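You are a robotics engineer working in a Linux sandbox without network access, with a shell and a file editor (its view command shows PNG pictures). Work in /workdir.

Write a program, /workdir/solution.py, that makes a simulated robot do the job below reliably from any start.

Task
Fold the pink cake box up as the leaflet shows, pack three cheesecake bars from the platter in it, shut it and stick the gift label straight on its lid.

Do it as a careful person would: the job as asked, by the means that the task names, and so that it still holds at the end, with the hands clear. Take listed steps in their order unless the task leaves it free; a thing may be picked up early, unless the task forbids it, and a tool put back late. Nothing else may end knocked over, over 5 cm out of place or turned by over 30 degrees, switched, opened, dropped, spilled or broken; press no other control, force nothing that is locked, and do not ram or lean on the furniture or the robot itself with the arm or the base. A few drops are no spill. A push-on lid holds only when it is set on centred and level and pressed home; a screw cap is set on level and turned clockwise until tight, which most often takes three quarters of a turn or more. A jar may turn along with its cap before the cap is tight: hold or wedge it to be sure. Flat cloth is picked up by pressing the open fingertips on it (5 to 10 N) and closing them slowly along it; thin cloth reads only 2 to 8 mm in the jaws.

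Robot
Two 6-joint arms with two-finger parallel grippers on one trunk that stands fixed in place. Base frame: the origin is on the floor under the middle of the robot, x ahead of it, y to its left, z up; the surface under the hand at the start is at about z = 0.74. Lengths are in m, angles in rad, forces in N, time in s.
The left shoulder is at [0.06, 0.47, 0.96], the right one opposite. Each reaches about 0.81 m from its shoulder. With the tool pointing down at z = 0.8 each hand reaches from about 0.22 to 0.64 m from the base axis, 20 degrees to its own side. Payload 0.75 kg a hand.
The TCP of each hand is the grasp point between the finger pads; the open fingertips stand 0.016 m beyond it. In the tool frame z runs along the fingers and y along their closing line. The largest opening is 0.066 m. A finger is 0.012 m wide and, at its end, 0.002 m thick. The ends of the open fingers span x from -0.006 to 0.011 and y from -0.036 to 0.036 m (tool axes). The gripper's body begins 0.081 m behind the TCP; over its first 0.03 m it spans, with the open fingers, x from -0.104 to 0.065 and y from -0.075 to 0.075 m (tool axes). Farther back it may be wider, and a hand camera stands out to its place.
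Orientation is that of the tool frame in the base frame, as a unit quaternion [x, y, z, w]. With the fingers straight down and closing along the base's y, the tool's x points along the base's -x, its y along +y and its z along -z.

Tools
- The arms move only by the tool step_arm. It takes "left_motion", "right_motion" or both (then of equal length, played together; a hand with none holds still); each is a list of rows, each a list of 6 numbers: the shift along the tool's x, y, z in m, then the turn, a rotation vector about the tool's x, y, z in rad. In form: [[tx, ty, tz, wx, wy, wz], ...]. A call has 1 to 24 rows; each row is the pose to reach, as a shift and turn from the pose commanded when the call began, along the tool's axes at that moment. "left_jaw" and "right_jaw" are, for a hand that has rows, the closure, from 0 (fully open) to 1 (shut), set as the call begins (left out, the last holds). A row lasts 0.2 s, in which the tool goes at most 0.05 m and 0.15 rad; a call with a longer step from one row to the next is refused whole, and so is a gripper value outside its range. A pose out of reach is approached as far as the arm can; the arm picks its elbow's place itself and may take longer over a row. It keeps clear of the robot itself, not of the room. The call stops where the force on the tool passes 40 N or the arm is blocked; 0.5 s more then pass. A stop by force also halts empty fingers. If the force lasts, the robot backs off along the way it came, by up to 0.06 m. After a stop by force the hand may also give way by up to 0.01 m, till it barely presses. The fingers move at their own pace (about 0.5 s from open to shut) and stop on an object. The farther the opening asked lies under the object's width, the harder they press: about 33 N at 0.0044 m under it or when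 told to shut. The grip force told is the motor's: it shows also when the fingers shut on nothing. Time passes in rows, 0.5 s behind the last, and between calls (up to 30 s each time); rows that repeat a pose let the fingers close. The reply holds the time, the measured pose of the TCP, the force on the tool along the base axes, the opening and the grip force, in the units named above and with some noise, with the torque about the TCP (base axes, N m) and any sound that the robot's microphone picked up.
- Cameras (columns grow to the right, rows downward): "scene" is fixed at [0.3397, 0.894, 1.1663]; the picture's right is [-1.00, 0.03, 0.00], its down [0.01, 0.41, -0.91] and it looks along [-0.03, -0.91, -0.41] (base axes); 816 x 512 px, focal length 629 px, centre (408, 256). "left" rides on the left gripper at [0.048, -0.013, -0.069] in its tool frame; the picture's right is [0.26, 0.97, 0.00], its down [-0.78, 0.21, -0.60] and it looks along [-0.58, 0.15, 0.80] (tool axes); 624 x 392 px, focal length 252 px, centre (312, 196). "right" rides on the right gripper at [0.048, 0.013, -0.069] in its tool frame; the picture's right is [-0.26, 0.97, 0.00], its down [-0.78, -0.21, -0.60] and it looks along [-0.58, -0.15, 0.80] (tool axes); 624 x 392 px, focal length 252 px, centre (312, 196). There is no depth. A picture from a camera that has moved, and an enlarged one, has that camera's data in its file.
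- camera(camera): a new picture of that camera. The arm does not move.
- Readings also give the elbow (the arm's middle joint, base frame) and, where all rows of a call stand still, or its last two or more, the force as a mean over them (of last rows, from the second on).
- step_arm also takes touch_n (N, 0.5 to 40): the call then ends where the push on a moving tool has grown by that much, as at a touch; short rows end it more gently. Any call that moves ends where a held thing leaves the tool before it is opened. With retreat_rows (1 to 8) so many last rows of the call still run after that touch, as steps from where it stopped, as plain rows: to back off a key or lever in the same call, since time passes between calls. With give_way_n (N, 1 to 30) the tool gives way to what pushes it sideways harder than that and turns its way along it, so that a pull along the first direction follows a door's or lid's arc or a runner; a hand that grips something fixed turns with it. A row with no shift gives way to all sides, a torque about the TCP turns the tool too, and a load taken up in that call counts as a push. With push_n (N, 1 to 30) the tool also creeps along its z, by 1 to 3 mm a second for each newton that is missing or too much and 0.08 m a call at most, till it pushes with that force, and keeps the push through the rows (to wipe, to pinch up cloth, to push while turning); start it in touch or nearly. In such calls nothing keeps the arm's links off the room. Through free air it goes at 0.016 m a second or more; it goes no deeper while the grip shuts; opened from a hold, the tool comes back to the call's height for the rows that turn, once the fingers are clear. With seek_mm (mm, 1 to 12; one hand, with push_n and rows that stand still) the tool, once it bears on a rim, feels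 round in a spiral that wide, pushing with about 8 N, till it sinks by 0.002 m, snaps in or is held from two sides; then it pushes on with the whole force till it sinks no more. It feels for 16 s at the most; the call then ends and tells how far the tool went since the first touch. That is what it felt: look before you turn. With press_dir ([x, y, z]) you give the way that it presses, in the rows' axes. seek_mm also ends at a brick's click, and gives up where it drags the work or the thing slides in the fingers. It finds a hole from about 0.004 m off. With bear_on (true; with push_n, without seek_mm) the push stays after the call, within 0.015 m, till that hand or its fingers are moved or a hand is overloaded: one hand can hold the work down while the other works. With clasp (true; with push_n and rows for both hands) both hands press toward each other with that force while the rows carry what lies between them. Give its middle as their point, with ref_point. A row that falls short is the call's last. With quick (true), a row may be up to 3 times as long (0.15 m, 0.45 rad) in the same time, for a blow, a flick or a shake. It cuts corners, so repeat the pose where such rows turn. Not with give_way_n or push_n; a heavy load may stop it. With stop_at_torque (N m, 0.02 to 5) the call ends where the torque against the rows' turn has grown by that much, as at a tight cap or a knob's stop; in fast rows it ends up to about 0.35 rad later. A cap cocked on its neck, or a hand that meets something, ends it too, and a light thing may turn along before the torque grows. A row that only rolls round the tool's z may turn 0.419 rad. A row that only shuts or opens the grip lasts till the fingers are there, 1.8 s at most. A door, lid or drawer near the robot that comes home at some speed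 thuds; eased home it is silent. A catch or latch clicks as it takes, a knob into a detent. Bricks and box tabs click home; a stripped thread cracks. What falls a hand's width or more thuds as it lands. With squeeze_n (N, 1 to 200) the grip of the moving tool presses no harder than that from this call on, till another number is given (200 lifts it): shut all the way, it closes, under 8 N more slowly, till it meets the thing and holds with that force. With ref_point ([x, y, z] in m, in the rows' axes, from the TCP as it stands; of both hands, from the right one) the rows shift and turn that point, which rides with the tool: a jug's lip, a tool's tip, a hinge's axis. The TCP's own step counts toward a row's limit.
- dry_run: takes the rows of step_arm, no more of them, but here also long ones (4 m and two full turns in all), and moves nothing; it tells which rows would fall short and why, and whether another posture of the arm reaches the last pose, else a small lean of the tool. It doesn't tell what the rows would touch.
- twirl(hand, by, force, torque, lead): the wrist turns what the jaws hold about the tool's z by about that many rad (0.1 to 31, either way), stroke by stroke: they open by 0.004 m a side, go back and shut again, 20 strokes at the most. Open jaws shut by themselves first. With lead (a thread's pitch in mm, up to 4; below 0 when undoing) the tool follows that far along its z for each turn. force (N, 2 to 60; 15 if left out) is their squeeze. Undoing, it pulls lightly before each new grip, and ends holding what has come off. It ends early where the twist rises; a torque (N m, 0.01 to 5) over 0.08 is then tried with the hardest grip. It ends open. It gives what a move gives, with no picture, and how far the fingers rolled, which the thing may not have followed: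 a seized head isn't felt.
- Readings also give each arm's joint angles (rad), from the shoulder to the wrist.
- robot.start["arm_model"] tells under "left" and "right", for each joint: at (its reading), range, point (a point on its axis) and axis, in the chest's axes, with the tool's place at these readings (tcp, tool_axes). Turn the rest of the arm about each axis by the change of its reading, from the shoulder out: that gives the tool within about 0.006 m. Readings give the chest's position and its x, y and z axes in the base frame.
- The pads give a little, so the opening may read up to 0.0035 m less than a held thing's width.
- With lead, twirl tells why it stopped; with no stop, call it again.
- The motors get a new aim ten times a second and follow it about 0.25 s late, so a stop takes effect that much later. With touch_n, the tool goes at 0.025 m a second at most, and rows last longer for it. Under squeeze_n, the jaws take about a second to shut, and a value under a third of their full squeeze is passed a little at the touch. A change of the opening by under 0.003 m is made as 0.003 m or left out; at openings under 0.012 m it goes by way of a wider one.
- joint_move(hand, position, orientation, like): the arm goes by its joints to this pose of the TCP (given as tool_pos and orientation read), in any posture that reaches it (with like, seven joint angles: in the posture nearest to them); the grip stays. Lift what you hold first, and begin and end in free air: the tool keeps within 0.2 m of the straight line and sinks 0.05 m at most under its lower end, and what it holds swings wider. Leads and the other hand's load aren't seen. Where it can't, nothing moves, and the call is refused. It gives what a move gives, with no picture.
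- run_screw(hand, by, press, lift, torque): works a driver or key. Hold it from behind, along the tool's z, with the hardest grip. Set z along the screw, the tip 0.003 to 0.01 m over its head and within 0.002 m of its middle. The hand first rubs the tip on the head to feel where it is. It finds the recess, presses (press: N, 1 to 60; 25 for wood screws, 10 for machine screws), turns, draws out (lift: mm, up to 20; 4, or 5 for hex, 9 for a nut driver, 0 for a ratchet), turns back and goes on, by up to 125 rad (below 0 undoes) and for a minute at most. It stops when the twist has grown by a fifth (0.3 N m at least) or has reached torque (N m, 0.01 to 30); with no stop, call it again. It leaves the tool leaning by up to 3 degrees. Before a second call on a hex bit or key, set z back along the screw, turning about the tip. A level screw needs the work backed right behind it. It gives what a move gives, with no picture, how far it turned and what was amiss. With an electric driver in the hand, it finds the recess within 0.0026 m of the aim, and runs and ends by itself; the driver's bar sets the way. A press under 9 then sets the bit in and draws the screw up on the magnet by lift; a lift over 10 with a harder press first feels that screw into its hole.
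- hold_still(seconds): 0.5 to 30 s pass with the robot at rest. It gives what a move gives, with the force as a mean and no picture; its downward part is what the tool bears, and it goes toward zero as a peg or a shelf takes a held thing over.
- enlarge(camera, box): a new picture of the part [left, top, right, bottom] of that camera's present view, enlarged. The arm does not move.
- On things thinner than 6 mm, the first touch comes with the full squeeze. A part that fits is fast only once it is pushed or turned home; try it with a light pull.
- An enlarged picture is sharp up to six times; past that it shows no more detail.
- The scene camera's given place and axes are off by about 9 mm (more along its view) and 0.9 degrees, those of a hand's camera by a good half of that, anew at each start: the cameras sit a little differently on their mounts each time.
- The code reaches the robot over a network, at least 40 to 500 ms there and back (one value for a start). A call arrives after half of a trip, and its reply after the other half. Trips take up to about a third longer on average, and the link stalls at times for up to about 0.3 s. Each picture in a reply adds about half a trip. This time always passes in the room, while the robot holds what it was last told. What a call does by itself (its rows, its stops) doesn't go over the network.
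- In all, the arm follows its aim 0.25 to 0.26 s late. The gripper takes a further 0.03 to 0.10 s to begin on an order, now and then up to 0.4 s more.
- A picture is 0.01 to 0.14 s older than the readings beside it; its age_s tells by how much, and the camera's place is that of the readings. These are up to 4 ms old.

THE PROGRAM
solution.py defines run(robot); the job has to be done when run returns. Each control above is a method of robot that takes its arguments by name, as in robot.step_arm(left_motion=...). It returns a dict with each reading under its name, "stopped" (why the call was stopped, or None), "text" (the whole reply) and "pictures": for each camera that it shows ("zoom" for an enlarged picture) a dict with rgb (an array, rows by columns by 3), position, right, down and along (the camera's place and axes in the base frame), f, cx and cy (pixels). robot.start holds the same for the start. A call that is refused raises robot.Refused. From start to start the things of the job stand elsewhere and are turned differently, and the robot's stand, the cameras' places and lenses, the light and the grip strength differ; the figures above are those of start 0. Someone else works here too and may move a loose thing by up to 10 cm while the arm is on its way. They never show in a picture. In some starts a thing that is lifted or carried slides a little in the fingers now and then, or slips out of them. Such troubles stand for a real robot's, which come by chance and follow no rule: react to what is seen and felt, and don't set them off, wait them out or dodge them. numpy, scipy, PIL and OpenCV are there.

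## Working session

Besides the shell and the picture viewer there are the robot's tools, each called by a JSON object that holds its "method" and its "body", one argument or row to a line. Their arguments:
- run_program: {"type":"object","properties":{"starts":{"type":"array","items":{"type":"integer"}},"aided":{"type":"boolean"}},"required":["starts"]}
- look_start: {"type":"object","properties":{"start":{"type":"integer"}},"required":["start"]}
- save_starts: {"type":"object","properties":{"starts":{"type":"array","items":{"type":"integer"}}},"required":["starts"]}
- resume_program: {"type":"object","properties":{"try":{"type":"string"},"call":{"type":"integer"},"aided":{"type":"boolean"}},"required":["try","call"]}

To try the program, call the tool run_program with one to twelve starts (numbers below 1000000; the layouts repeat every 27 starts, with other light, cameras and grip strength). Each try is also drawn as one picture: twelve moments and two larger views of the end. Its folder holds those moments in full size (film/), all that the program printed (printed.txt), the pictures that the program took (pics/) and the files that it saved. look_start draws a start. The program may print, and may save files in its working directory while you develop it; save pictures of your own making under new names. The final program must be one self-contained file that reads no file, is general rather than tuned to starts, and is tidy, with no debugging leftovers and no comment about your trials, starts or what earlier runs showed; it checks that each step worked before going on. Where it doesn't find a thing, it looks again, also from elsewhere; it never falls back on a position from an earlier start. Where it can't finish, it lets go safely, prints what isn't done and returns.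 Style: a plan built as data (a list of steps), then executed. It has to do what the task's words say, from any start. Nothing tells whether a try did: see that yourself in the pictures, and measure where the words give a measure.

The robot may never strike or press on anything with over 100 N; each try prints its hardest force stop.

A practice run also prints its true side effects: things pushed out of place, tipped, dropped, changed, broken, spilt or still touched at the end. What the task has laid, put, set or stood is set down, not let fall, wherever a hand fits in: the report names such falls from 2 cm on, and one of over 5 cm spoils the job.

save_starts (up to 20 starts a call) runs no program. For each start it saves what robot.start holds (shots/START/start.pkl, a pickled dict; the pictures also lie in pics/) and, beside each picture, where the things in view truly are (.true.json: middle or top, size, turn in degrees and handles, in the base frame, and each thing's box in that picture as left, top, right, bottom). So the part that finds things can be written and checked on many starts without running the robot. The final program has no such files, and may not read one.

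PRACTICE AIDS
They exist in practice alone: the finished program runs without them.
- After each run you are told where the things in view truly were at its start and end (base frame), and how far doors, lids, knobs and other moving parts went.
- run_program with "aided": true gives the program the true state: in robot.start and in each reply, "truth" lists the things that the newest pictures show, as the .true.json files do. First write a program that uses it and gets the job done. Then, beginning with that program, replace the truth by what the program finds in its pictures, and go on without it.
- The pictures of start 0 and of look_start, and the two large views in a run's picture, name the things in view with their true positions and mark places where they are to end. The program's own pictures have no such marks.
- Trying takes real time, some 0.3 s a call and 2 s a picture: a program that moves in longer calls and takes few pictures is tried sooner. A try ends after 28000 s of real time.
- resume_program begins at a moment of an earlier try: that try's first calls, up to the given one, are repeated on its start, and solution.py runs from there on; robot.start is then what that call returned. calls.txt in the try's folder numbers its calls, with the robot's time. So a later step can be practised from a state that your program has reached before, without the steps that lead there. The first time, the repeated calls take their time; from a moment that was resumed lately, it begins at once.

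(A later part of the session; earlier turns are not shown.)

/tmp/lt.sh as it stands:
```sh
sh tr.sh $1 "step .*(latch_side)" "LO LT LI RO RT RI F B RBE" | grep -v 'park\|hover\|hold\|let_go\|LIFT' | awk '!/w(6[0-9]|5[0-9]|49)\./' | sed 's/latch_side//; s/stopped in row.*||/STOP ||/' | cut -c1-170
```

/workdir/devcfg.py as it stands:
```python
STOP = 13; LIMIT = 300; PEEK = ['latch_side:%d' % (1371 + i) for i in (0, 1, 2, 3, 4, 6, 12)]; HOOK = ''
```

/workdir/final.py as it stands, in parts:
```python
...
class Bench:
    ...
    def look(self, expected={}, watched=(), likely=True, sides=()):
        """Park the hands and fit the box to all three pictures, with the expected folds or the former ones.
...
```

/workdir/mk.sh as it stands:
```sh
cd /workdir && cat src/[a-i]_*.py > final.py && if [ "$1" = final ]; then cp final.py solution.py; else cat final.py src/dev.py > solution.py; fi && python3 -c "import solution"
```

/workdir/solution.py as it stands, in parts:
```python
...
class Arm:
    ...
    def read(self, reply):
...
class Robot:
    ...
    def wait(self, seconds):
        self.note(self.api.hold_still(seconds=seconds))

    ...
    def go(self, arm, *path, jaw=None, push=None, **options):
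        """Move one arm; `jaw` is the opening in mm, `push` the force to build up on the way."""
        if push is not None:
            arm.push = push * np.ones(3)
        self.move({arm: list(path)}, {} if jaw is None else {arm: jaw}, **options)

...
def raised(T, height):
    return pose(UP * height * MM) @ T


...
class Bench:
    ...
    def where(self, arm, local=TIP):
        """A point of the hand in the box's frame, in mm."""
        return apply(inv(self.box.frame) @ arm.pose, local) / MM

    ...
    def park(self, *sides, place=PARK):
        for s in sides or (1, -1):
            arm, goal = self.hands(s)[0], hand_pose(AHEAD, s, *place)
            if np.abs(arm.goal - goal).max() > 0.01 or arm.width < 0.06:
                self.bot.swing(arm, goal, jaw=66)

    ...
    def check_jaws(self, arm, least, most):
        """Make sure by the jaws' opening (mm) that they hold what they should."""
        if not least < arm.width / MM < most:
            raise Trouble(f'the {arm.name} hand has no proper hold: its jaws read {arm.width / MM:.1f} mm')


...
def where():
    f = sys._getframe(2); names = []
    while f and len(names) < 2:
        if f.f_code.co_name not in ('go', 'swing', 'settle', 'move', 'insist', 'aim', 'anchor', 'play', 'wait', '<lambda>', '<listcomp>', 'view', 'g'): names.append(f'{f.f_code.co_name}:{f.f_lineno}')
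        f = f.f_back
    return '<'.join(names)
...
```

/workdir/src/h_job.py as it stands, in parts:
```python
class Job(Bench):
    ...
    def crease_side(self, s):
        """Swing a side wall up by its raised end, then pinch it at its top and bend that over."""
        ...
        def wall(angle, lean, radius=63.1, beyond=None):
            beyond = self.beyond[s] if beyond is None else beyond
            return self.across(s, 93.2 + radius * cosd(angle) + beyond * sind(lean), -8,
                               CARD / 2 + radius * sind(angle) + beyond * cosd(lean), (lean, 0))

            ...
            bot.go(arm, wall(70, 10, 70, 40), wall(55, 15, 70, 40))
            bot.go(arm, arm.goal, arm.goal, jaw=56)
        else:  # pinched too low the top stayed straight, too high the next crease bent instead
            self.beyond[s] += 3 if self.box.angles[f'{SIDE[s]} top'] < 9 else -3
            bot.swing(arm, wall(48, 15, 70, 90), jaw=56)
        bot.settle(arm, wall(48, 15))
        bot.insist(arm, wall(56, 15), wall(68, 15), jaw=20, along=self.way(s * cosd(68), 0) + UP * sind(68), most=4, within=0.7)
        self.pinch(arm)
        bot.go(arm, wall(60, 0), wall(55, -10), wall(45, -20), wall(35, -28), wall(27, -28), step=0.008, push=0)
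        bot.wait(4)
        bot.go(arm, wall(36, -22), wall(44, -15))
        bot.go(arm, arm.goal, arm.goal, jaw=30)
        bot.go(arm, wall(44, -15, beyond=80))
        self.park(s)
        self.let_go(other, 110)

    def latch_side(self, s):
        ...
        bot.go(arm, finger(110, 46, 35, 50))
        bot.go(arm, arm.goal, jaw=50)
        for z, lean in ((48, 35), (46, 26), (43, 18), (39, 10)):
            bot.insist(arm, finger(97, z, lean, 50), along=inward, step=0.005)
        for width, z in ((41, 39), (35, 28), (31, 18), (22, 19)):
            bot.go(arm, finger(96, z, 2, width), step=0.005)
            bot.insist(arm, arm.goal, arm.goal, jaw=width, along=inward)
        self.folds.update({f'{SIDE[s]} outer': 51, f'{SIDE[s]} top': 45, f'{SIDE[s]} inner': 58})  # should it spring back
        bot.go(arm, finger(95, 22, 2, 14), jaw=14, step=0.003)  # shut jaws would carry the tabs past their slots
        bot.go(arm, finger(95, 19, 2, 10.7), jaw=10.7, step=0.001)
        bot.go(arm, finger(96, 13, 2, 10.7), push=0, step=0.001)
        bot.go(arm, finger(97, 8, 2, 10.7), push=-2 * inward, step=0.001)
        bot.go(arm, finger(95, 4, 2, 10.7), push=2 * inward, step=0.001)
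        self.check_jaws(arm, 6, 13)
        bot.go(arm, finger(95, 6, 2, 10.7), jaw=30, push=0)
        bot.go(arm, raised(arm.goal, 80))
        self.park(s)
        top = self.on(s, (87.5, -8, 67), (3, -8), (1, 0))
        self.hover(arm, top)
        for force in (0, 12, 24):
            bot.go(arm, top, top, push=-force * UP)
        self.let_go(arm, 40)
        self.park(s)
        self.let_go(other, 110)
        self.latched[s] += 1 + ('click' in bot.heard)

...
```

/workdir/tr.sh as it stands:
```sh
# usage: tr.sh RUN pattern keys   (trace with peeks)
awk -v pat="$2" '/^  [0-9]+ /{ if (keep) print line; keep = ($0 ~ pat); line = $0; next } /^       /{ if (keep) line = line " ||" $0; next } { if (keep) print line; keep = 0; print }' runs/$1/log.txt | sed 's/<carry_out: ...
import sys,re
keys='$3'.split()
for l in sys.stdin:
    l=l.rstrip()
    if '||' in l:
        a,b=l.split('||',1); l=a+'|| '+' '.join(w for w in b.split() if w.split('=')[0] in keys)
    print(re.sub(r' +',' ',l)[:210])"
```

```bash
cd /workdir; cat src/g_bench.py; cat src/i_plan.py; cat src/b_arm.py
```

```text
AHEAD = flat(0, 0, TABLE, -90)  # a frame like the box's, with x to the robot's right and y ahead of it
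PARK = (250, 295, 230), (27, -2), (-1, 0)
VIEWPOINTS = [PARK, ((330, 380, 330), (25, 0), (-1, 0)), ((230, 260, 340), (10, -10), (-1, 1))]
LOOKOUTS = [((y, 430, 360), (0, 0), (-1, 0)) for y in (450, 540, 630, 360)] + [((450, x, 360), (0, -10), (-0.5, 1)) for x in (260, 400)]
SURVEY = [((300, 290, 260), (0, -12), (0, 1)), ((160, 360, 280), (6, -38), (-0.3, 1)), ((160, 290, 150), (10, -25), (-0.8, 1)),
          ((240, 330, 160), (40, 0), (-1, 0)), ((220, 460, 180), (12, 10), (-1, -0.7)), ((140, 500, 190), (8, 12), (-0.2, -1)), PARK]
SIDE = {-1: 'left', 1: 'right'}


def hand_pose(frame, s, tip, lean=(0, 0), mount=(0, -1)):
    """A hand with its fingertips at a point (mm), its back leaning toward x and y (degrees) and the mount of its
    camera pointing a way. With s = -1 all is mirrored to the left."""
    mirror = np.array([s, 1, 1])
    R = axes(-mirror * (*np.tan(np.radians(lean)), 1), -mirror * (*mount, 0))
    return frame @ pose(mirror * tip * MM - R @ TIP, R)


def straddle(T, way, width):
    """An open hand with one fingertip where the shut hand has both, and the other one toward a side."""
    return pose(T[:3, 1] * np.sign(T[:3, 1] @ way) * width / 2 * MM) @ T


def on_label(label, y, z, down):
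    """A hand that reaches along a label to a point (mm) on or over its middle line, pointing down by an angle."""
    return label @ pose(np.array([0, y, z]) * MM, axes((0, cosd(down), -sind(down)), (1, 0, 0))) @ pose(-TIP)


def raised(T, height):
    return pose(UP * height * MM) @ T


def drawn_back(T, distance):
    return T @ pose([0, 0, -distance * MM])


class Bench:
    """The robot with what it has seen of the box and the room: looking, holding and dragging."""

    def __init__(self, api):
        self.bot = Robot(api)
        self.cameras = {'scene': Camera('scene'), **{arm.name: Camera(arm.name, arm) for arm in self.bot.arms}}
        self.room = Room()
        self.box, self.views, self.checked = None, [], False
        self.folds = {}  # the angle at which each crease was left

    def hands(self, s):
        """The arm on one side, and the other one."""
        return self.bot.arms[::-s]

    def way(self, x, y):
        return self.box.frame[:3, :3] @ (x, y, 0)

    def on(self, s, *place):
        return hand_pose(self.box.frame, s, *place)

    def where(self, arm, local=TIP):
        """A point of the hand in the box's frame, in mm."""
        return apply(inv(self.box.frame) @ arm.pose, local) / MM

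    def view(self, name):
        camera = self.cameras[name]
        return View(camera, self.bot.api.camera(camera=name)['pictures'][name], camera.arm and camera.arm.q)

    def park(self, *sides, place=PARK):
        for s in sides or (1, -1):
            arm, goal = self.hands(s)[0], hand_pose(AHEAD, s, *place)
            if np.abs(arm.goal - goal).max() > 0.01 or arm.width < 0.06:
                self.bot.swing(arm, goal, jaw=66)

    def withdraw(self):
        """Let go of the card and draw back whichever hand is near it, one that holds it down last."""
        for arm in sorted(self.bot.arms, key=lambda arm: -arm.push[2]):
            self.bot.anchor(arm)
            arm.rest()
            try:
                if arm.tip[2] < TABLE + 0.215:
                    self.bot.go(arm, *[arm.goal] * 3, jaw=66 * (arm.width > MM), squeeze_n=200)
                    self.bot.go(arm, raised(drawn_back(arm.goal, 55), 15), step=0.015)
                    self.bot.go(arm, raised(arm.goal, max(0, 130 - (arm.tip[2] - TABLE) / MM)))
            except (Trouble, self.bot.api.Refused) as trouble:
                print(f'drawing back: {trouble}')

    def survey(self):
        """Look at the blank from all round, to learn the errors of arms and cameras, and at what stands near it."""
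        for arm in self.bot.arms:
            self.bot.anchor(arm)
        views = []
        for place in SURVEY:
            self.bot.move({self.hands(s)[0]: [hand_pose(AHEAD, s, *place)] for s in SIDE}, dict.fromkeys(self.bot.arms, 0), 0.04)
            views += [self.view(name) for name in SIDE.values()]
        views.append(self.view('scene'))
        box, _, share = calibrate(views[::-1])
        for arm in self.bot.arms:
            arm.goal = arm.chain.fk(arm.q_goal + arm.offset)
        if share < 0.85:
            raise Trouble('the pictures do not agree on the blank')
        foot = find_leaflet(views)
        if foot is None:
            raise Trouble('the leaflet is not in sight')
        self.room.note_leaflet(foot)
        self.seek_bars(box, 3)
        self.seek_label()
        self.box = box

    def seek_bars(self, box, count):
        """The bars outside the box, seen from as many lookouts as it takes."""
        bars = []
        for place in LOOKOUTS:
            self.bot.swing(self.bot.left, hand_pose(AHEAD, -1, *place), jaw=0)
            bars += [bar for bar in find_bars(self.view('left')) if not near(bar, bars) and not near(bar, [box.frame], 0.09)]
            if len(bars) >= count:
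                break
        if not bars:
            raise Trouble('no bar is in sight')
        self.room.note_bars(bars)
        return bars

    def seek_label(self):
        for place in LOOKOUTS:
            self.bot.swing(self.bot.right, hand_pose(AHEAD, 1, *place), jaw=66)
            for label in find_label(self.view('right')):
                self.room.note_label(label)
                return label
        raise Trouble('the label is not in sight')

    def look(self, expected={}, watched=(), likely=True, sides=()):
        """Park the hands and fit the box to all three pictures, with the expected folds or the former ones.
        Where the pictures can hardly tell those apart, it counts whether the expected ones are likely."""
        guesses = [Box(*self.box.place, {**self.folds, **folds}) for folds in [expected, {}][:1 + bool(expected)]]
        far = [(x, y, yaw) for x in (-0.07, 0, 0.07) for y in (-0.07, 0, 0.07) for yaw in (-25, 0, 25)]
        for place in VIEWPOINTS:
            self.park(*sides, place=place)
            self.views = [self.view(name) for name in self.cameras]
            for shifts, enough in (([(0, 0, 0)], 0.7), (far, 0.55)):
                results = [measure(guess, self.views, watched, shifts) for guess in guesses]
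                best = np.argmax([result[0] for result in results] + np.array([12 if likely else -12, 0])[:len(results)])
                _, box, share = results[best]
                if share > enough:
                    self.box, self.checked = box, False
                    self.folds = {**guesses[best].angles, **{name: box.angles[name] for name in watched}}
                    return
        raise Trouble('the box does not look as it should')

    def has_moved(self, arm):
        """Whether the box has left its place, as a hand and the scene camera see it."""
        box = climb(self.box, [self.view(arm.name), self.view('scene')], (20, 8))[1]
        return norm((box.place - self.box.place) * LEVER) > 0.018

    def glance(self, arm):
        """Make sure, just before it is first touched, that the box is where it was."""
        if not self.checked:
            self.checked = True
            if self.has_moved(arm):
                raise Trouble('the box has been moved')

    def hover(self, arm, spot, high=90):
        """Bring the shut fingertips from above to just over a spot."""
        height = (apply(spot, TIP)[2] - TABLE) / MM
        self.bot.swing(arm, raised(spot, max(high - height, 45)), jaw=0)
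        self.glance(arm)
        self.bot.settle(arm, raised(spot, 12))

    def hold(self, arm, spot, force, high=90):
        """Press the shut fingertips on a spot, and keep them there."""
        bot = self.bot
        self.hover(arm, spot, high)
        bot.go(arm, raised(spot, 2))
        bot.go(arm, arm.goal, arm.goal, push=-force * UP)
        if abs(arm.force[2] - force) > 3:
            bot.go(arm, arm.goal, push=arm.push + np.clip(arm.force[2] - force, -8, 8) * UP)
        if apply(spot, TIP)[2] < TABLE + 0.005:
            self.note_height(arm, CARD)

    def note_height(self, arm, height):
        """Correct an arm's reading of its height while its fingertips press on a surface at a known one (mm)."""
        error = TABLE + height * MM - arm.tip[2]
        if abs(error) < 0.005 and arm.force[2] > 5:
            arm.lift += error

    def let_go(self, arm, rise=80):
        self.bot.go(arm, arm.goal, push=0)
        self.bot.go(arm, raised(arm.goal, rise))

    def handle(self, s):
        """Where a hand holds one side of the box down once the back wall is up."""
        if self.folds.get(f'{SIDE[s]} outer', 0) < 20:
            spot = self.on(s, (145, -25, 3), (0, -10), (1, 0))
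            return spot if spot[0, 3] > 0.282 else self.on(s, (145, 0, 3), (18, 0), (1, 0))  # clear of the robot's stand
        if self.folds.get('lid', 0) > 83:
            return self.on(s, (66, -15, 66), (20, 0), (1, 0))
        if self.folds.get(f'{SIDE[s]} outer', 0) > 78:
            return self.on(s, (87, -31, 68), (35, -4), (1, 0))
        return self.on(s, (50, -22, 3), (4, 0), (1, 0))

    def bring(self, need):
        """Drag the box with both hands till it stands as a step needs it."""
        for _ in range(8):
            goal = self.room.station(self.box, need)
            if goal is None:
                return
            route = self.room.route(self.box, goal)
            if self.box.angles['back'] < 30:
                spots, count = self.room.grips(self.box, route)
                if count < 2:
                    raise Trouble('the hands find no hold on the blank')
                tips = [apply(inv(AHEAD) @ self.box.frame, np.r_[spot[:2], 3] * MM) / MM for spot in spots]
                self.drag([hand_pose(AHEAD, 1, tip, (0, 0), (0, 1)) for tip in tips], route[:count])
            else:
                self.drag([self.handle(s) for s in SIDE], route)
            self.look()
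        raise Trouble('the box does not get to its place')

    def drag(self, spots, route, force=9):
        bot = self.bot
        for arm, spot in zip(bot.arms, spots):
            self.hold(arm, spot, force)
        grips = {arm: apply(inv(route[0]) @ arm.goal, TIP) for arm in bot.arms}
        for first in range(1, len(route), 2):
            paths = {}
            for arm, grip in grips.items():
                ways = [apply(frame, grip) - apply(arm.goal, TIP) for frame in route[first:first + 2]]
                paths[arm] = [pose(way) @ arm.goal for way in ways]
                arm.push = 0.5 * force * ways[-1] / max(norm(ways[-1]), 0.005) + UP * (arm.push[2] + 0.5 * (arm.force[2] - force))
            bot.move(paths, step=0.008)
        for arm in bot.arms:
            arm.push = np.zeros(3)
        for rise in (10, 70):
            bot.move({arm: [raised(arm.goal, rise)] for arm in bot.arms})
        self.box = Box(*route[-1][:2, 3], yaw_of(route[-1]), self.box.angles)

    def pinch(self, arm):
        """Shut the jaws on the card."""
        self.bot.go(arm, *[arm.goal] * 5, jaw=0, squeeze_n=200)
        self.check_jaws(arm, 0.8, 5)

    def check_jaws(self, arm, least, most):
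        """Make sure by the jaws' opening (mm) that they hold what they should."""
        if not least < arm.width / MM < most:
            raise Trouble(f'the {arm.name} hand has no proper hold: its jaws read {arm.width / MM:.1f} mm')


# Where a step wants the box: at best, and from and to (x, y, yaw); and points near it (mm) that the hands pass.
Need = namedtuple('Need', 'best low high hands')
FRONT_FREE = Need((0.365, 0.05, -95), (0.32, 0.035, -124), (0.372, 0.08, -88), [(-32, -188, 80), (-84, -188, 80), (141, -92, 40)])
SIDE_FREE = {s: Need((0.36, 0, -90), (0.315, -0.05, -96), (0.38, 0.04, -84), [(s * 262, -35, 40), (s * 262, 15, 40), (s * 275, -35, 80), (s * 275, 15, 80), (s * 215, 70, 80)]) for s in SIDE}
SEESAW = Need((0.35, 0.035, -90), (0.325, -0.04, -92), (0.365, 0.04, -80), [(-200, 100, 40), (-240, 60, 40), (-250, 150, 60)])
BESIDE = {s: [(s * 245, 8, 40), (s * 235, -55, 40), (s * 282, -25, 65), (s * 255, -75, 65), (s * 225, 75, 75)] for s in SIDE}
LEFT_EAR = Need((0.348, 0.035, -94), (0.341, 0.005, -97), (0.356, 0.06, -93), BESIDE[-1])
RIGHT_EAR = Need((0.348, 0, -90), (0.34, -0.05, -90), (0.356, 0.02, -86), BESIDE[1])
UPRIGHT = Need((0.348, 0, -90), (0.336, -0.03, -92), (0.364, 0.03, -88), [(0, 0, 0)])
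FRONT_EARS = {s: UPRIGHT._replace(low=(0.336, -0.03, -91 - s), high=(0.364, 0.03, -89 - s)) for s in SIDE}
SHUT = Need((0.41, 0.02, -90), (0.39, 0.012, -95), (0.42, 0.05, -85), [(0, 0, 0)])

# A step: its skill and where that wants the box, the angles that it should leave the creases at, the least angles
# that will do, and any other test of its result.
Step = namedtuple('Step', 'title skill args need folds least test', defaults=({}, {}, lambda job: True))


def side_steps(s, n):
    return [Step(f'crease the {n} wall', Job.crease_side, (s,), UPRIGHT._replace(hands=SIDE_FREE[s].hands),
                 {f'{n} outer': 43, f'{n} top': 42, f'{n} inner': 22}, {f'{n} outer': 30, f'{n} top': 30}),
            Step(f'latch the {n} wall', Job.latch_side, (s,), UPRIGHT,
                 {f'{n} {part}': 90 for part in ('outer', 'top', 'inner', 'front ear', 'back ear')}, {f'{n} outer': 80},
                 lambda job: job.latched[s] >= 2)]


PLAN = [
    Step('find the blank', Job.survey, (), None, test=lambda job: job.box is not None),
    Step('raise the front wall', Job.rock_front, (), FRONT_FREE, {'front': 27}, {'front': 18}),
    Step('raise the front wall more', Job.rock_front, (), FRONT_FREE, {'front': 46}, {'front': 38}),
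    *[Step(f'raise the {n} end', Job.rock_side, (s,), SIDE_FREE[s], {f'{n} inner': 22}, {f'{n} inner': 15}) for s, n in SIDE.items()],
    Step('fold the back wall', Job.fold_back_wall, (), SEESAW, {'back': 89, 'left back ear': -10, 'right back ear': -20}, {'back': 80}),
    Step('fold the left back ear', Job.fold_back_ear, (-1,), LEFT_EAR, {'left back ear': 85}, {'left back ear': 70, 'lid': -45}),
    Step('fold the right back ear', Job.fold_back_ear, (1,), RIGHT_EAR, {'right back ear': 83}, {'right back ear': 65, 'lid': -45}),
    Step('fold the front wall', Job.fold_front_wall, (), UPRIGHT, {'front': 89, 'left front ear': -16, 'right front ear': -16}, {'front': 78}),
    *[Step(f'fold the {n} front ear', Job.fold_front_ear, (s,), FRONT_EARS[s], {f'{n} front ear': 86}, {f'{n} front ear': 68})
      for s, n in SIDE.items()],
    *side_steps(-1, 'left'),
    *side_steps(1, 'right'),
    Step('pack the first bar', Job.pack, (-28,), UPRIGHT, test=lambda job: job.bars_packed() >= 1),
    Step('pack the second bar', Job.pack, (28,), UPRIGHT, test=lambda job: job.bars_packed() >= 2),
    Step('pack the third bar', Job.pack, (0,), UPRIGHT, test=lambda job: job.bars_packed() >= 3),
    Step('fold the tuck', Job.fold_tuck, (), UPRIGHT, {'tuck': 59}, {'tuck': 45}),
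    *[Step(f'turn the {n} wing', Job.fold_wing, (s,), UPRIGHT, {f'{n} wing': 54}, {f'{n} wing': 42}) for s, n in SIDE.items()],
    *[Step(f'fold the {n} wing', Job.fold_wing, (s,), UPRIGHT, {f'{n} wing': 83}, {f'{n} wing': 70}) for s, n in SIDE.items()],
    Step('shut the lid', Job.shut, (), UPRIGHT, {'lid': 90, 'tuck': 90, 'left wing': 90, 'right wing': 90}, {'lid': 84}),
    Step('stick the label on', Job.stick_label, (), SHUT, test=lambda job: job.labelled),
]
TRIES = 4


def is_done(job, step):
    return step.test(job) and all(job.box.angles[name] >= angle for name, angle in step.least.items())


def carry_out(job, step):
    """Try a step till its result is seen."""
    for _ in range(TRIES):
        if is_done(job, step):
            return
        try:
            if step.need:
                job.bring(step.need)
            step.skill(job, *step.args)
            smooth = True
        except (Trouble, job.bot.api.Refused) as trouble:
            print(f'{step.title}: {trouble}')
            job.withdraw()
            smooth = False
        if job.box:
            job.look(step.folds, step.least, smooth)
    if not is_done(job, step):
        raise Trouble(f'it did not work in {TRIES} tries')


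def run(robot):
    job = Job(robot)
    for number, step in enumerate(PLAN):
        try:
            carry_out(job, step)
        except (Trouble, robot.Refused) as trouble:
            job.withdraw()
            print(f'{step.title}: {trouble}\nNot done:', ', '.join(step.title for step in PLAN[number:]))
            return
    print('The box is folded, packed, shut and labelled.')


TIP = np.array([0.004, 0.0, 0.016])                  # middle of the fingertips, tool frame
STIFFNESS = np.array([80, 250, 220, 70, 103, 12.0])  # of the joints, N m / rad
DEAD_BAND = np.radians([0.3, 0.62, 0.4, 0.12, 0.1, 0.3])
SAG = np.radians([0, 1.8, 1.5, 0, 0, 0])             # per metre of lever


class Trouble(Exception):
    """A step did not go as it should."""


class Arm:
    """One arm. `offset` corrects its joint readings and `lift` its height; `push` is a force that it is to exert."""

    def __init__(self, name, start):
        self.name = name
        chest = pose(start['chest position'], np.array(start['chest axes']).T)
        self.chain = Chain(start['arm_model'][name], chest)
        self.offset, self.bias, self.heading = np.zeros(6), np.zeros(6), np.zeros(6)
        self.read(start)
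        self.lift, self.command, self.anchored = 0, self.raw, False
        self.rest()

    def read(self, reply):
        get = lambda key: np.array(reply[f'{self.name}_{key}'])
        self.raw = pose(get('tool_pos'), Rotation.from_quat(get('orientation')).as_matrix())
        self.q = get('joint angles')[JOINTS]
        J, lever = self.levers(self.q)
        torques = J.T @ np.r_[get('ft_force'), get('ft_torque')]
        trust = 1 / (STIFFNESS * DEAD_BAND + 0.1)
        self.force = np.linalg.lstsq(lever.T * trust[:, None], torques * trust, rcond=None)[0]
        self.width = float(get('gripper_width'))

    def levers(self, q):
        """Jacobians of the tool and of the fingertips."""
        T, J = self.chain.forward(q)
        return J, J[:3] + np.cross(J[3:].T, T[:3, :3] @ TIP).T

    def rest(self):
        """Take the place where the arm stands as its goal."""
        self.goal, self.q_goal = self.pose, self.q
        self.push = self.pushed = np.zeros(3)

    @property
    def pose(self):
        return pose(UP * self.lift) @ self.chain.fk(self.q + self.offset) @ inv(self.chain.fk(self.q)) @ self.raw

    @property
    def tip(self):
        return apply(self.pose, TIP)

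    def within_reach(self, path):
        """As much of a path as the joints allow with some play left."""
        q = self.q_goal + self.offset
        for count, T in enumerate(path):
            q, miss = self.chain.ik(T, q)
            if count and (miss > MM or np.abs(self.chain.range.T - q + self.offset).min() < 0.04):
                return path[:count]
        return path

    def lead(self, path):
        """Commands that lead the soft joints along a path of true poses."""
        q, heading, commands = self.q_goal, self.heading, []
        for T, push in zip(path, np.linspace(self.pushed, self.push, len(path) + 1)[1:]):
            true, miss = self.chain.ik(pose(-UP * self.lift) @ T, q + self.offset)
            if miss > 0.004:
                raise Trouble(f'the {self.name} arm cannot reach {T[:3, 3].round(3)}')
            heading = np.clip(heading + (true - self.offset - q) / np.radians(0.15), -1, 1)
            q = true - self.offset
            J, lever = self.levers(q)
            ahead = heading * DEAD_BAND + SAG * J[2] + lever.T @ push / STIFFNESS
            commands.append(self.chain.fk(q + ahead + self.bias))
        return commands, q, heading


def subdivide(paths, step, angle):
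    """Cut paths of equal length into common short rows; their first poses are left out."""
    rows = {arm: [] for arm in paths}
    for legs in zip(*(zip(path, path[1:]) for path in paths.values())):
        size = max(max(norm(B[:3, 3] - A[:3, 3]) / step, norm(turn_of(A[:3, :3].T @ B[:3, :3])) / angle)
                   for A, B in legs)
        count = max(1, int(np.ceil(size - 1e-6)))
        for arm, (A, B) in zip(paths, legs):
            rows[arm] += [blend(A, B, (i + 1) / count) for i in range(count)]
    return rows


class Robot:
    """Both arms, moved in true poses."""

    def __init__(self, api):
        self.api = api
        self.left, self.right = Arm('left', api.start), Arm('right', api.start)
        self.arms = (self.left, self.right)
        self.heard = ''

    def note(self, reply):
        for arm in self.arms:
            arm.read(reply)
        self.heard += ' '.join(line for line in reply['text'].split('\n') if line.startswith('heard'))
        return reply

    def aim(self, arm, T, q):
        """Go to a pose by the joints, which also makes it the robot's commanded pose."""
        self.note(self.api.joint_move(hand=arm.name, position=T[:3, 3].tolist(), like=np.insert(q, 2, 0).tolist(),
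                                      orientation=Rotation.from_matrix(T[:3, :3]).as_quat().tolist()))
        arm.command, arm.anchored = T, True

    def anchor(self, arm):
        """Make the commanded pose known, by one that leaves the arm where it stands."""
        try:
            self.aim(arm, pose(UP * 5 * MM) @ arm.raw, arm.q)
        except self.api.Refused:
            arm.command, arm.anchored = arm.raw, False

    def wait(self, seconds):
        self.note(self.api.hold_still(seconds=seconds))

    def play(self, rows, jaws, options):
        """Send one call of rows; tell how many of them were played and what stopped them."""
        call = dict(options)
        for arm in rows:
            steps = [inv(arm.command) @ T for T in rows[arm]]
            call[arm.name + '_motion'] = [np.r_[T[:3, 3], turn_of(T[:3, :3])].tolist() for T in steps]
            if arm in jaws:
                call[arm.name + '_jaw'] = float(np.clip(1 - jaws[arm] / 66, 0, 1))
        reply = self.note(self.api.step_arm(**call))
        stop = reply['stopped'] or ('out of reach' if 'out of reach' in reply['text'] else None)
        for arm in rows:
            arm.command = rows[arm][-1]
            if stop:
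                self.anchor(arm)
        for arm in self.arms:
            if reply['stopped'] and arm not in rows:  # a stop also takes back the command of the idle arm
                former = arm.command
                self.anchor(arm)
                self.play(subdivide({arm: [arm.command, former]}, 0.048, 0.145), {}, {})
        return stop

    def move(self, paths, jaws={}, step=0.03, learn=False, **options):
        """Play paths of equal length together, in rows of at most `step` metres."""
        paths = subdivide({arm: [arm.goal, *path] for arm, path in paths.items()}, step, 0.13)
        plans = {arm: arm.lead(path) for arm, path in paths.items()}
        rest, slips = {arm: plans[arm][0] for arm in paths}, 0
        while any(rest.values()):
            rows = subdivide({arm: [arm.command, *rest[arm]] for arm in paths}, 0.048, 0.145)
            stop = self.play({arm: rows[arm][:24] for arm in rows}, jaws, options)
            done = 24
            if stop and 'left the tool' in stop and slips < 4:
                done, slips = int(re.search(r'row (\d+)', stop).group(1)) - 1, slips + 1
            elif stop:
                for arm in rows:
                    arm.rest()
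                raise Trouble(f'a move fell short: {stop}')
            rest = {arm: rows[arm][done:] for arm in rows}
        for arm, (_, q, heading) in plans.items():
            arm.goal, arm.q_goal, arm.heading, arm.pushed = paths[arm][-1], q, heading, arm.push
            if learn:
                arm.bias += 0.7 * np.clip(q - arm.q, -0.02, 0.02)

    def go(self, arm, *path, jaw=None, push=None, **options):
        """Move one arm; `jaw` is the opening in mm, `push` the force to build up on the way."""
        if push is not None:
            arm.push = push * np.ones(3)
        self.move({arm: list(path)}, {} if jaw is None else {arm: jaw}, **options)

    def settle(self, arm, *path, **options):
        """Move through free air and take up what the arm falls short by."""
        self.go(arm, *path, learn=True, **options)
        for _ in range(2):
            if norm(arm.tip - apply(arm.goal, TIP)) > 1.5 * MM:
                self.go(arm, arm.goal, learn=True)

    def insist(self, arm, *path, along, most=8, within=1.0, **options):
        """Move against a spring, and push as hard as it takes to get there in one direction."""
        self.go(arm, *path, **options)
        for _ in range(3):
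            short = (apply(arm.goal, TIP) - arm.tip) @ along
            if abs(short) < within * MM:
                break
            give = ((along @ arm.levers(arm.q)[1]) ** 2 / STIFFNESS).sum()
            force = arm.push @ along
            self.go(arm, arm.goal, push=arm.push + along * (np.clip(force + 0.8 * short / give, -most, most) - force))

    def swing(self, arm, goal, flipped=False, jaw=None):
        """Go straight to a pose, with any large turn of the wrist made at the higher end, as its ranges allow."""
        q, miss = arm.chain.posture(goal, flipped)
        if miss > 0.004:
            raise Trouble(f'the {arm.name} arm cannot reach {goal[:3, 3].round(3)}')
        if not arm.anchored:
            self.anchor(arm)
        here, start, end = arm.q_goal + arm.offset, arm.goal[:3, 3], goal[:3, 3]
        high = start if start[2] > end[2] else end
        if here[4] * q[4] < 0:
            self.go(arm, arm.goal, *map(arm.chain.fk, arm.chain.stages(start, here, high, here)), step=0.04)
            for stage in arm.chain.stages(high, here, high, q):
                self.aim(arm, arm.chain.fk(stage - arm.offset), stage - arm.offset)
                arm.rest()
            legs = [(high, q, end, q)]
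        elif np.abs(q - here)[3:].max() > 0.9:
            legs = [(start, here, high, here), (high, here, high, q), (high, q, end, q)]
        else:
            legs = [(start, here, end, q)]
        path = [arm.chain.fk(stage) for leg in legs for stage in arm.chain.stages(*leg)]
        self.go(arm, *path[:-1], goal, jaw=jaw, step=0.04)
```

```bash
cd /workdir; ls runs | tail -32 | tr '\n' ' '; echo; for r in 093_start35 095_start93; do echo == $r; sh /tmp/lt.sh $r | grep '||' | cut -c1-170 | head -40; done; cat dev.py src/dev.py 2>/dev/null | head -150
```

```text
089_start37 089_start38 089_start39 089_start40 090_start35 091_start27 091_start28 091_start30 091_start31 091_start56 091_start59 091_start60 091_start61 091_start62 091_start63 091_start64 091_start65 092_start35 093_start35 094_start27 094_start28 094_start30 094_start56 094_start61 094_start64 094_start87 094_start89 094_start90 094_start92 094_start93 094_start94 096_start93 
== 093_start35
LOOK 459 3526/0.98 cpu 0.5 err [ 0.6 -0.4 0.3] LFE+4 || F=86 B=84 LO=44 LT=40 LI=22 RBE=83 RI=22
 501 :1371 L[-90. -22. 17.5] F[5 2 0] w9.2 || F=86.2 B=83.0 LO=89.9 LT=70.3 LI=109.7 RBE=82.8 RI=22.2
 503 :1373 L[-90.2 -21.2 10.8] F[ 0 -1 7] w9.4 || F=86.2 B=83.0 LO=89.8 LT=73.6 LI=106.5 RBE=82.8 RI=22.2
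 505 :1374 L[-90. -19.2 2.8] F[-10 -6 25] w8.5 || F=86.2 B=83.0 LO=89.7 LT=77.3 LI=103.0 RBE=82.8 RI=22.2
 508 :1376 L[-89.2 -19.4 3. ] F[ 0 1 -1] w29.7 || F=86.2 B=83.0 LO=89.7 LT=76.8 LI=102.4 RBE=82.8 RI=22.2
LOOK 538 3169/0.95 3167/0.95 cpu 1.7 err [ 1.7 -0.5 -0.8] || F=88 B=88 LO=90 LT=86 LI=93 RBE=83 RI=22
LOOK 578 3038/0.89 2978/0.89 cpu 4.9 err [ 1.2 -0. 0.2] || F=88 B=88 LO=90 LT=86 LI=93 RBE=84 RO=45 RT=43 RI=21
 627 :1371 R[ 90. -21.6 22.3] F[-4 0 -1] w8.7 || F=87.8 B=88.1 LO=89.5 LT=86.0 LI=93.4 RBE=89.5 RO=89.9 RT=73.0 RI=107.2
 629 :1373 R[ 89.6 -20.7 18.6] F[ 4 -3 15] w9.0 heard: click, click || F=88.9 B=88.1 LO=89.6 LT=85.7 LI=93.6 RBE=89.5 RO=90.2 RT=80.0 RI=100.4
 631 :1374 R[ 89.7 -18.1 3. ] F[ 8 -5 23] w8.7 || F=89.0 B=88.1 LO=89.6 LT=85.7 LI=93.6 RBE=89.5 RO=90.0 RT=80.3 RI=100.1
 634 :1376 R[ 92. -18.3 2.7] F[0 1 2] w29.4 || F=89.1 B=88.1 LO=89.6 LT=85.7 LI=93.6 RBE=89.5 RO=89.6 RT=79.9 RI=99.4
LOOK 663 2493/0.90 2520/0.90 cpu 3.3 err [ 1.9 -1.2 0.2] LT+4 RBE-6 RT-38 RI-31 || F=89 B=89 LO=90 LT=86 LI=94 RBE=90 RO=90 RT=88 RI=92
== 095_start93

# ---------------- dev harness
import pickle, os, glob, sys, time, traceback
np.set_printoptions(suppress=True, legacy='1.25', linewidth=200)
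exec(open('/workdir/devcfg.py').read())
TR = {}; THINGS = {}; N = [0]; LOG = open('log.txt', 'w', buffering=1)
def log(*a): print(*a, file=LOG)
def both(*a): print(*a)
def tname(n): return n[14:].replace(' wall top', ' top').replace(' wall', '').replace(' lid wing', ' wing').replace(' flap', '')
def soak(r):
    t = r.get('truth')
    if t is None: return
    t = t['things'] if isinstance(t, dict) else t
    THINGS['bars'] = [x for x in t if x['name'] == 'cheesecake bar'] or THINGS.get('bars')
    for x in t:
        THINGS[x['name']] = x
        if 'now' in x and x['name'].startswith('pink'): TR[tname(x['name'])] = x['now']
def where():
    f = sys._getframe(2); names = []
    while f and len(names) < 2:
        if f.f_code.co_name not in ('go', 'swing', 'settle', 'move', 'insist', 'aim', 'anchor', 'play', 'wait', '<lambda>', '<listcomp>', 'view', 'g'): names.append(f'{f.f_code.co_name}:{f.f_lineno}')
        f = f.f_back
    return '<'.join(names)
class Proxy:
    def __init__(s, r): s._r = r; s.start = r.start; s.Refused = r.Refused; soak(r.start); s.job = None; s.time = 0; s.pending = None
    def __getattr__(s, k):
        f = getattr(s._r, k)
        def g(**kw):
            N[0] += 1; r = f(**kw); soak(r); s.__dict__['last'] = r
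            if 'time_s' in r: s.__dict__['time'] = r['time_s']
            m = [l[:200] for l in r.get('text', '').split('\n') if l.strip() and not re.match('(left_|right_|chest |time_s|truth|picture|Picture|scene|left:|right:|left joints allow|right joints allow)', l)]
            j = s.job; o = ''
            if j and j.box and k in ('step_arm', 'hold_still'):
                for a in j.bot.arms:
                    if a.name + '_motion' in kw or k == 'hold_still' and a.push.any():
                        a.read(r); o += f' {a.name[0].upper()}{j.where(a).round(1)} F{(a.force @ j.box.frame[:3, :3]).round().astype(int)} w{a.width / MM:.1f}'
            log(f'  {N[0]} {k[:4]} {where()}{o}', *(m[:3] if k != 'camera' else [kw['camera']]))
            if PEEK and k in ('step_arm', 'hold_still') and any(p in where() for p in PEEK):
                N[0] += 1; soak(s._r.camera(camera='scene')); log('      ', state(1))
            return r
        return g
SHORT = lambda k: ''.join(w[0] for w in k.split()).upper() if k != 'lid' else 'lid'
def state(d=0):
    b = THINGS.get('pink cake box')
    return ' '.join(f'{SHORT(k)}={TR[k]:.{d}f}' for k in CREASES if abs(TR.get(k, 0)) > 1.5) + (f" | {b['centre'][0]:.3f} {b['centre'][1]:.3f} {b['yaw']:.0f} tilt {b['tilt']}" if b else '')
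def versus(box):
    b = THINGS.get('pink cake box')
    if not b: return ' '.join(f'{SHORT(k)}={v:.0f}' for k, v in box.angles.items() if abs(v) > 4) + f' | {box.place.round(3)}'
    d = (box.place - [*b['centre'][:2], b['yaw']]) * [1000, 1000, 1]; d[2] = wrap(d[2])
    return f'err {d.round(1)} ' + ' '.join(f'{SHORT(k)}{box.angles[k] - TR[k]:+.0f}' for k in CREASES if k in TR and abs(box.angles[k] - TR[k]) > 4)
LAST = {}
_measure = measure
def measure(*a, **k):
    r = _measure(*a, **k); LAST.setdefault('m', []).append('%.0f/%.2f' % (r[0], r[2])); return r
def spy(cls, name, after):
    f = getattr(cls, name)
    def g(self, *a, **k):
        t = time.process_time()
        try: r = None; r = f(self, *a, **k); return r
        finally: after(self, r, time.process_time() - t, *a)
    setattr(cls, name, g)
def saw(job, r, t, *a):
    log(f'LOOK {N[0]} {" ".join(LAST.pop("m", []))} cpu {t:.1f}', versus(job.box), '||', state())
    pickle.dump((job.box.place, job.box.angles, job.folds, a, dict(TR), THINGS.get('pink cake box'), {n: (c.errors(), c.white) for n, c in job.cameras.items()}, [a.q for a in job.bot.arms]), open(f'look{N[0]:04d}.pkl', 'wb'))
spy(Bench, 'look', saw)
spy(Bench, 'seek_label', lambda job, r, t: log('LABEL', r is not None and (r[:2, 3].round(3), round(yaw_of(r), 1)), [THINGS.get('gift label', {}).get(k) for k in ('centre', 'yaw')]))
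spy(Bench, 'seek_bars', lambda job, r, t, *a: log('BARS', r and [(b[:2, 3].round(3), round(yaw_of(b))) for b in r], [(b['centre'], b['yaw']) for b in THINGS.get('bars') or []]))
def overlid(job, r, t, *a):
    l = THINGS.get('gift label', {}); b = THINGS.get('pink cake box', {})
    if l: log('LABELBOX', (apply(inv(job.box.frame), l['centre']) / MM).round(1), round(l['yaw'] - job.box.place[2], 1))
    log('OVERLID', r is not None and (r[:3, 3].round(4), round(yaw_of(r), 1)), [l.get(k) for k in ('centre', 'yaw', 'tilt')], 'box', job.box.place.round(4), b.get('centre'), b.get('yaw'))
spy(Job, 'label_over_lid', overlid)
spy(Job, 'find_again', lambda job, r, t, *a: log('AGAIN', r is not None and (r[:3, 3].round(4), round(yaw_of(r), 1)), a[2][:3, 3].round(4), round(yaw_of(a[2]), 1)))
spy(Bench, 'note_height', lambda job, r, t, *a: log('LIFT', a[0].name, round(a[0].lift / MM, 1)))
spy(Room, 'note_leaflet', lambda room, r, t, f: log('LEAFLET', f[0, 3].round(3), round(yaw_of(f))))
spy(Room, 'station', lambda room, r, t, *a: r is not None and log('STATION', a[0].place.round(3), '->', r.round(3)))
spy(Room, 'grips', lambda room, r, t, *a: log('GRIPS', r[0][:, :2].round().tolist(), r[1], 'of', len(a[1])))
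def key(r): return '/workdir/ck/%.2f_%.4f_%.4f.pkl' % (r['time_s'], r['left_tool_pos'][0], r['right_tool_pos'][0])
class Pick(pickle.Pickler):
    def persistent_id(s, o):
        if isinstance(o, Proxy): return 'api'
        if isinstance(o, View): return 'view'
        if isinstance(o, type) and globals().get(o.__name__) is o and o.__module__ == Job.__module__: return 'class ' + o.__name__
def checkpoint(job, i):
    api = job.bot.api; job.bot.wait(0.5)
    Pick(open(key(api.last), 'wb')).dump((i, N[0], job, THINGS, TR))
    log(f'== call {N[0]} t={api.time:.0f} next {i}:{PLAN[i].title if i < len(PLAN) else "end"} | {state()}')
_print = print
def print(*a, **k):
    _print(*a, **k)
    if 'file' not in k: _print('PRINT', *a, file=LOG)
def run(robot):
    try: run_(robot)
    except Exception: log(traceback.format_exc()); print('CRASH', traceback.format_exc().strip().split(chr(10))[-1])
def run_(robot):
    api = Proxy(robot); first = 0; t0 = time.time()
    if robot.start['time_s'] > 0.2:
        num = lambda f: np.array(list(map(float, os.path.basename(f)[:-4].split('_'))))
        c = min(glob.glob('/workdir/ck/*.pkl'), key=lambda f: np.abs(num(f) - num(key(robot.start))) @ (1, 1000, 1000))
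        class U(pickle.Unpickler):
            def persistent_load(s, k): return api if k == 'api' else None if k == 'view' else globals()[k[6:]]
        first, N[0], job, th, tr = U(open(c, 'rb')).load(); log('resume', c, key(robot.start))
        THINGS.update(th); TR.update(tr); soak(robot.start); api.job = job
        for a in job.bot.arms: a.read(robot.start); a.__dict__.setdefault('anchored', True)
        job.look(); exec(HOOK, globals(), {'job': job})
    else:
        job = api.job = Job(api)
    for i, step in enumerate(PLAN):
        if i < first: continue
        if i > first: checkpoint(job, i)
        if i >= STOP or time.time() - t0 > LIMIT:
            exec(globals().get('AFTER', ''), globals(), {'job': job}); break
        try: carry_out(job, step)
        except (Trouble, robot.Refused) as e: both('FAILED', i, step.title, e); job.withdraw(); break
    else: i = len(PLAN); checkpoint(job, i)
    both(f'END step {i} t={api.time:.0f} real {time.time() - t0:.0f} |', state())
_state = state
def state(d=0):
    l = THINGS.get('gift label')
    return _state(d) + (f" || label {l['centre']} {l['yaw']} {l['tilt']}" if d and l else '')awk: fatal: cannot open file `runs/095_start93/log.txt' for reading: No such file or directory
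```

```bash
cd /workdir; cat dev/sub.py; python3 - <<'E'
import sys; sys.path.insert(0,'dev'); from sub import sub
s=open('src/h_job.py').read()
a=s.index("        bot.go(arm, finger(95, 22, 2, 14), jaw=14")
b=s.index("        bot.go(arm, raised(arm.goal, 80))\n        self.park(s)\n        top = ")
s=s[:a]+'''        bot.go(arm, finger(95, 22, 2, 12), jaw=12, step=0.002)  # slowly, so that the tabs find their slots
        bot.go(arm, finger(90.3, 21, 1, 0), jaw=8, push=0, step=0.003)  # a firm grip would crush the top before they are in
        self.check_jaws(arm, 6, 13)
        bot.go(arm, finger(90.3, 9, 1, 0), step=0.002)
        bot.go(arm, finger(90.3, -12, 1, 0), jaw=0, squeeze_n=22, step=0.002)
        bot.go(arm, finger(90.3, self.where(arm)[2] - 4, 2, 0))
        bot.go(arm, arm.goal, jaw=30, squeeze_n=200)
'''+s[b:]
s=s.replace('''wall(35, -28), wall(27, -28), step=0.008, push=0)
        bot.wait(4)
        bot.go(arm, wall(36, -22), wall(44, -15))
''','''wall(35, -28), wall(24, -29), wall(14, -27), wall(5, -24), step=0.008, push=0)
        bot.wait(4)
        bot.go(arm, wall(20, -24), wall(36, -24), wall(48, -20))
''').replace('''        bot.go(arm, wall(44, -15, beyond=80))''','''        bot.go(arm, wall(48, -20, beyond=80))''')
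open('src/h_job.py','w').write(s)
E
sh mk.sh; rm -f log.txt; grep -n "wall(5, -24)\|slowly, so that\|wall(48, -20))" solution.py
```

```text
def sub(p,*pairs):
    p='/workdir/'+p; s=open(p).read()
    if isinstance(pairs[0],str): pairs=[pairs]
    for a,b in pairs:
        assert a in s,(p,a); s=s.replace(a,b)
    open(p,'w').write(s)
1345:        bot.go(arm, wall(60, 0), wall(55, -10), wall(45, -20), wall(35, -28), wall(24, -29), wall(14, -27), wall(5, -24), step=0.008, push=0)
1347:        bot.go(arm, wall(20, -24), wall(36, -24), wall(48, -20))
1371:        bot.go(arm, finger(95, 22, 2, 12), jaw=12, step=0.002)  # slowly, so that the tabs find their slots
```

```bash
cd /workdir; cat > devcfg.py <<'E'
STOP = 13; LIMIT = 300; PEEK = ['crease_side:1345', 'crease_side:1347'] + ['latch_side:%d' % (1371 + i) for i in (-2,0,1,3,4,6)]
HOOK = "globals()['TRIES']=1; job.beyond[-1] += 3; job.crease_side(-1); job.look({'left outer': 40, 'left top': 55, 'left inner': 22}, ('left outer','left top'))"
E
```

```text
(no output)
```

{"method": "resume_program", "body": {
  "try": "094_start93",
  "call": 536,
  "aided": true
}}

```text
start 93: the program ran to its end; ended at 1306 s after 77 calls; force stops 1, the hardest at 44 N; side effects: none; picture: runs/097_start93/film.png
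truly, at the start (base frame, m): pink cake box middle [0.359, 0.03, 0.741], turned -119.0 degrees; cheesecake bar middle [0.355, 0.311, 0.758], turned 13.0 degrees; pink cake box inside top [0.362, 0.028, 0.743], turned -119.0 degrees; cheesecake bar middle [0.341, 0.388, 0.758], turned 8.0 degrees; cheesecake bar middle [0.327, 0.465, 0.758], turned 12.0 degrees; gift label middle [0.554, -0.308, 0.815], turned -93.0 degrees; platter middle [0.341, 0.388, 0.743], turned 10.0 degrees; pink cake box left front ear middle [0.338, 0.172, 0.741], turned to -0.0 degrees (shut 90.0, open 0.0); pink cake box right outer wall middle [0.299, -0.08, 0.741], turned to -0.0 degrees (shut 90.0, open 0.0); pink cake box left inner wall middle [0.452, 0.2, 0.741], turned to 0.0 degrees (shut 90.0, open 0.0); pink cake box right front ear middle [0.228, -0.03, 0.741], turned to -0.0 degrees (shut 90.0, open 0.0); pink cake box left wall top middle [0.436, 0.17, 0.741], turned to 0.0 degrees (shut 90.0, open 0.0); pink cake box right wall top middle [0.282, -0.111, 0.741], turned to 0.0 degrees (shut 90.0, open 0.0); pink cake box front wall middle [0.282, 0.072, 0.741], turned to 0.0 degrees (shut 90.0, open 0.0); pink cake box left outer wall middle [0.419, 0.139, 0.741], turned to -0.0 degrees (shut 90.0, open 0.0); pink cake box right inner wall middle [0.265, -0.141, 0.741], turned to 0.0 degrees (shut 90.0, open 0.0)
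truly, at the end (base frame, m): pink cake box middle [0.343, -0.029, 0.741], turned -89.0 degrees; cheesecake bar middle [0.355, 0.311, 0.758], turned 13.0 degrees; pink cake box inside top [0.347, -0.029, 0.743], turned -89.0 degrees; cheesecake bar middle [0.341, 0.388, 0.758], turned 8.0 degrees; cheesecake bar middle [0.327, 0.465, 0.758], turned 12.0 degrees; gift label middle [0.554, -0.308, 0.815], turned -93.0 degrees; pink cake box right lid wing middle [0.422, -0.133, 0.858], turned to 0.1 degrees (shut 90.0, open 0.0); pink cake box left inner wall middle [0.34, 0.113, 0.804], turned to 28.3 degrees (shut 90.0, open 0.0); pink cake box right inner wall middle [0.346, -0.221, 0.754], turned to 22.1 degrees (shut 90.0, open 0.0); pink cake box right front ear middle [0.312, -0.121, 0.772], turned to 87.2 degrees (shut 90.0, open 0.0); pink cake box left lid wing middle [0.418, 0.077, 0.858], turned to 0.0 degrees (shut 90.0, open 0.0); pink cake box right wall top middle [0.346, -0.189, 0.742], turned to 0.8 degrees (shut 90.0, open 0.0); pink cake box left wall top middle [0.34, 0.122, 0.771], turned to 55.0 degrees (shut 90.0, open 0.0); pink cake box right back ear middle [0.382, -0.122, 0.775], turned to 81.6 degrees (shut 90.0, open 0.0); pink cake box tuck flap middle [0.435, -0.028, 0.939], turned to -0.0 degrees (shut 90.0, open 0.0); pink cake box right outer wall middle [0.345, -0.154, 0.742], turned to 0.1 degrees (shut 90.0, open 0.0)
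truly, parts that move: pink cake box left front ear turns from 90 (shut) to 0 (open) degrees: -0 at the start, -0 to 87.4 on the way, 87 at the end; pink cake box right outer wall turns from 90 (shut) to 0 (open) degrees: -0 at the start, -0 to 0.2 on the way, 0.1 at the end; pink cake box left inner wall turns from 90 (shut) to 0 (open) degrees: 0 at the start, 0 to 37 on the way, 28.3 at the end; pink cake box right front ear turns from 90 (shut) to 0 (open) degrees: -0 at the start, -0 to 87.2 on the way, 87.2 at the end; pink cake box left wall top turns from 90 (shut) to 0 (open) degrees: 0 at the start, 0 to 95.5 on the way, 55 at the end; pink cake box right wall top turns from 90 (shut) to 0 (open) degrees: 0 at the start, 0 to 0.8 on the way, 0.8 at the end; pink cake box front wall turns from 90 (shut) to 0 (open) degrees: 0 at the start, 0 to 88.8 on the way, 88.5 at the end; pink cake box left outer wall turns from 90 (shut) to 0 (open) degrees: -0 at the start, -0 to 67.8 on the way, 24.1 at the end
latch the left wall: a move fell short: stopped in row 2 (left hand): the force on the tool passed its limit at 44 N (the readings are from after the stop); the commanded pose is now the measured one
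FAILED 12 latch the left wall it did not work in 1 tries
END step 12 t=1306 real 163 | F=88 B=80 LFE=87 LBE=84 LO=24 LT=55 LI=28 RFE=87 RBE=82 RI=22 | 0.343 -0.029 -89 tilt 0
```

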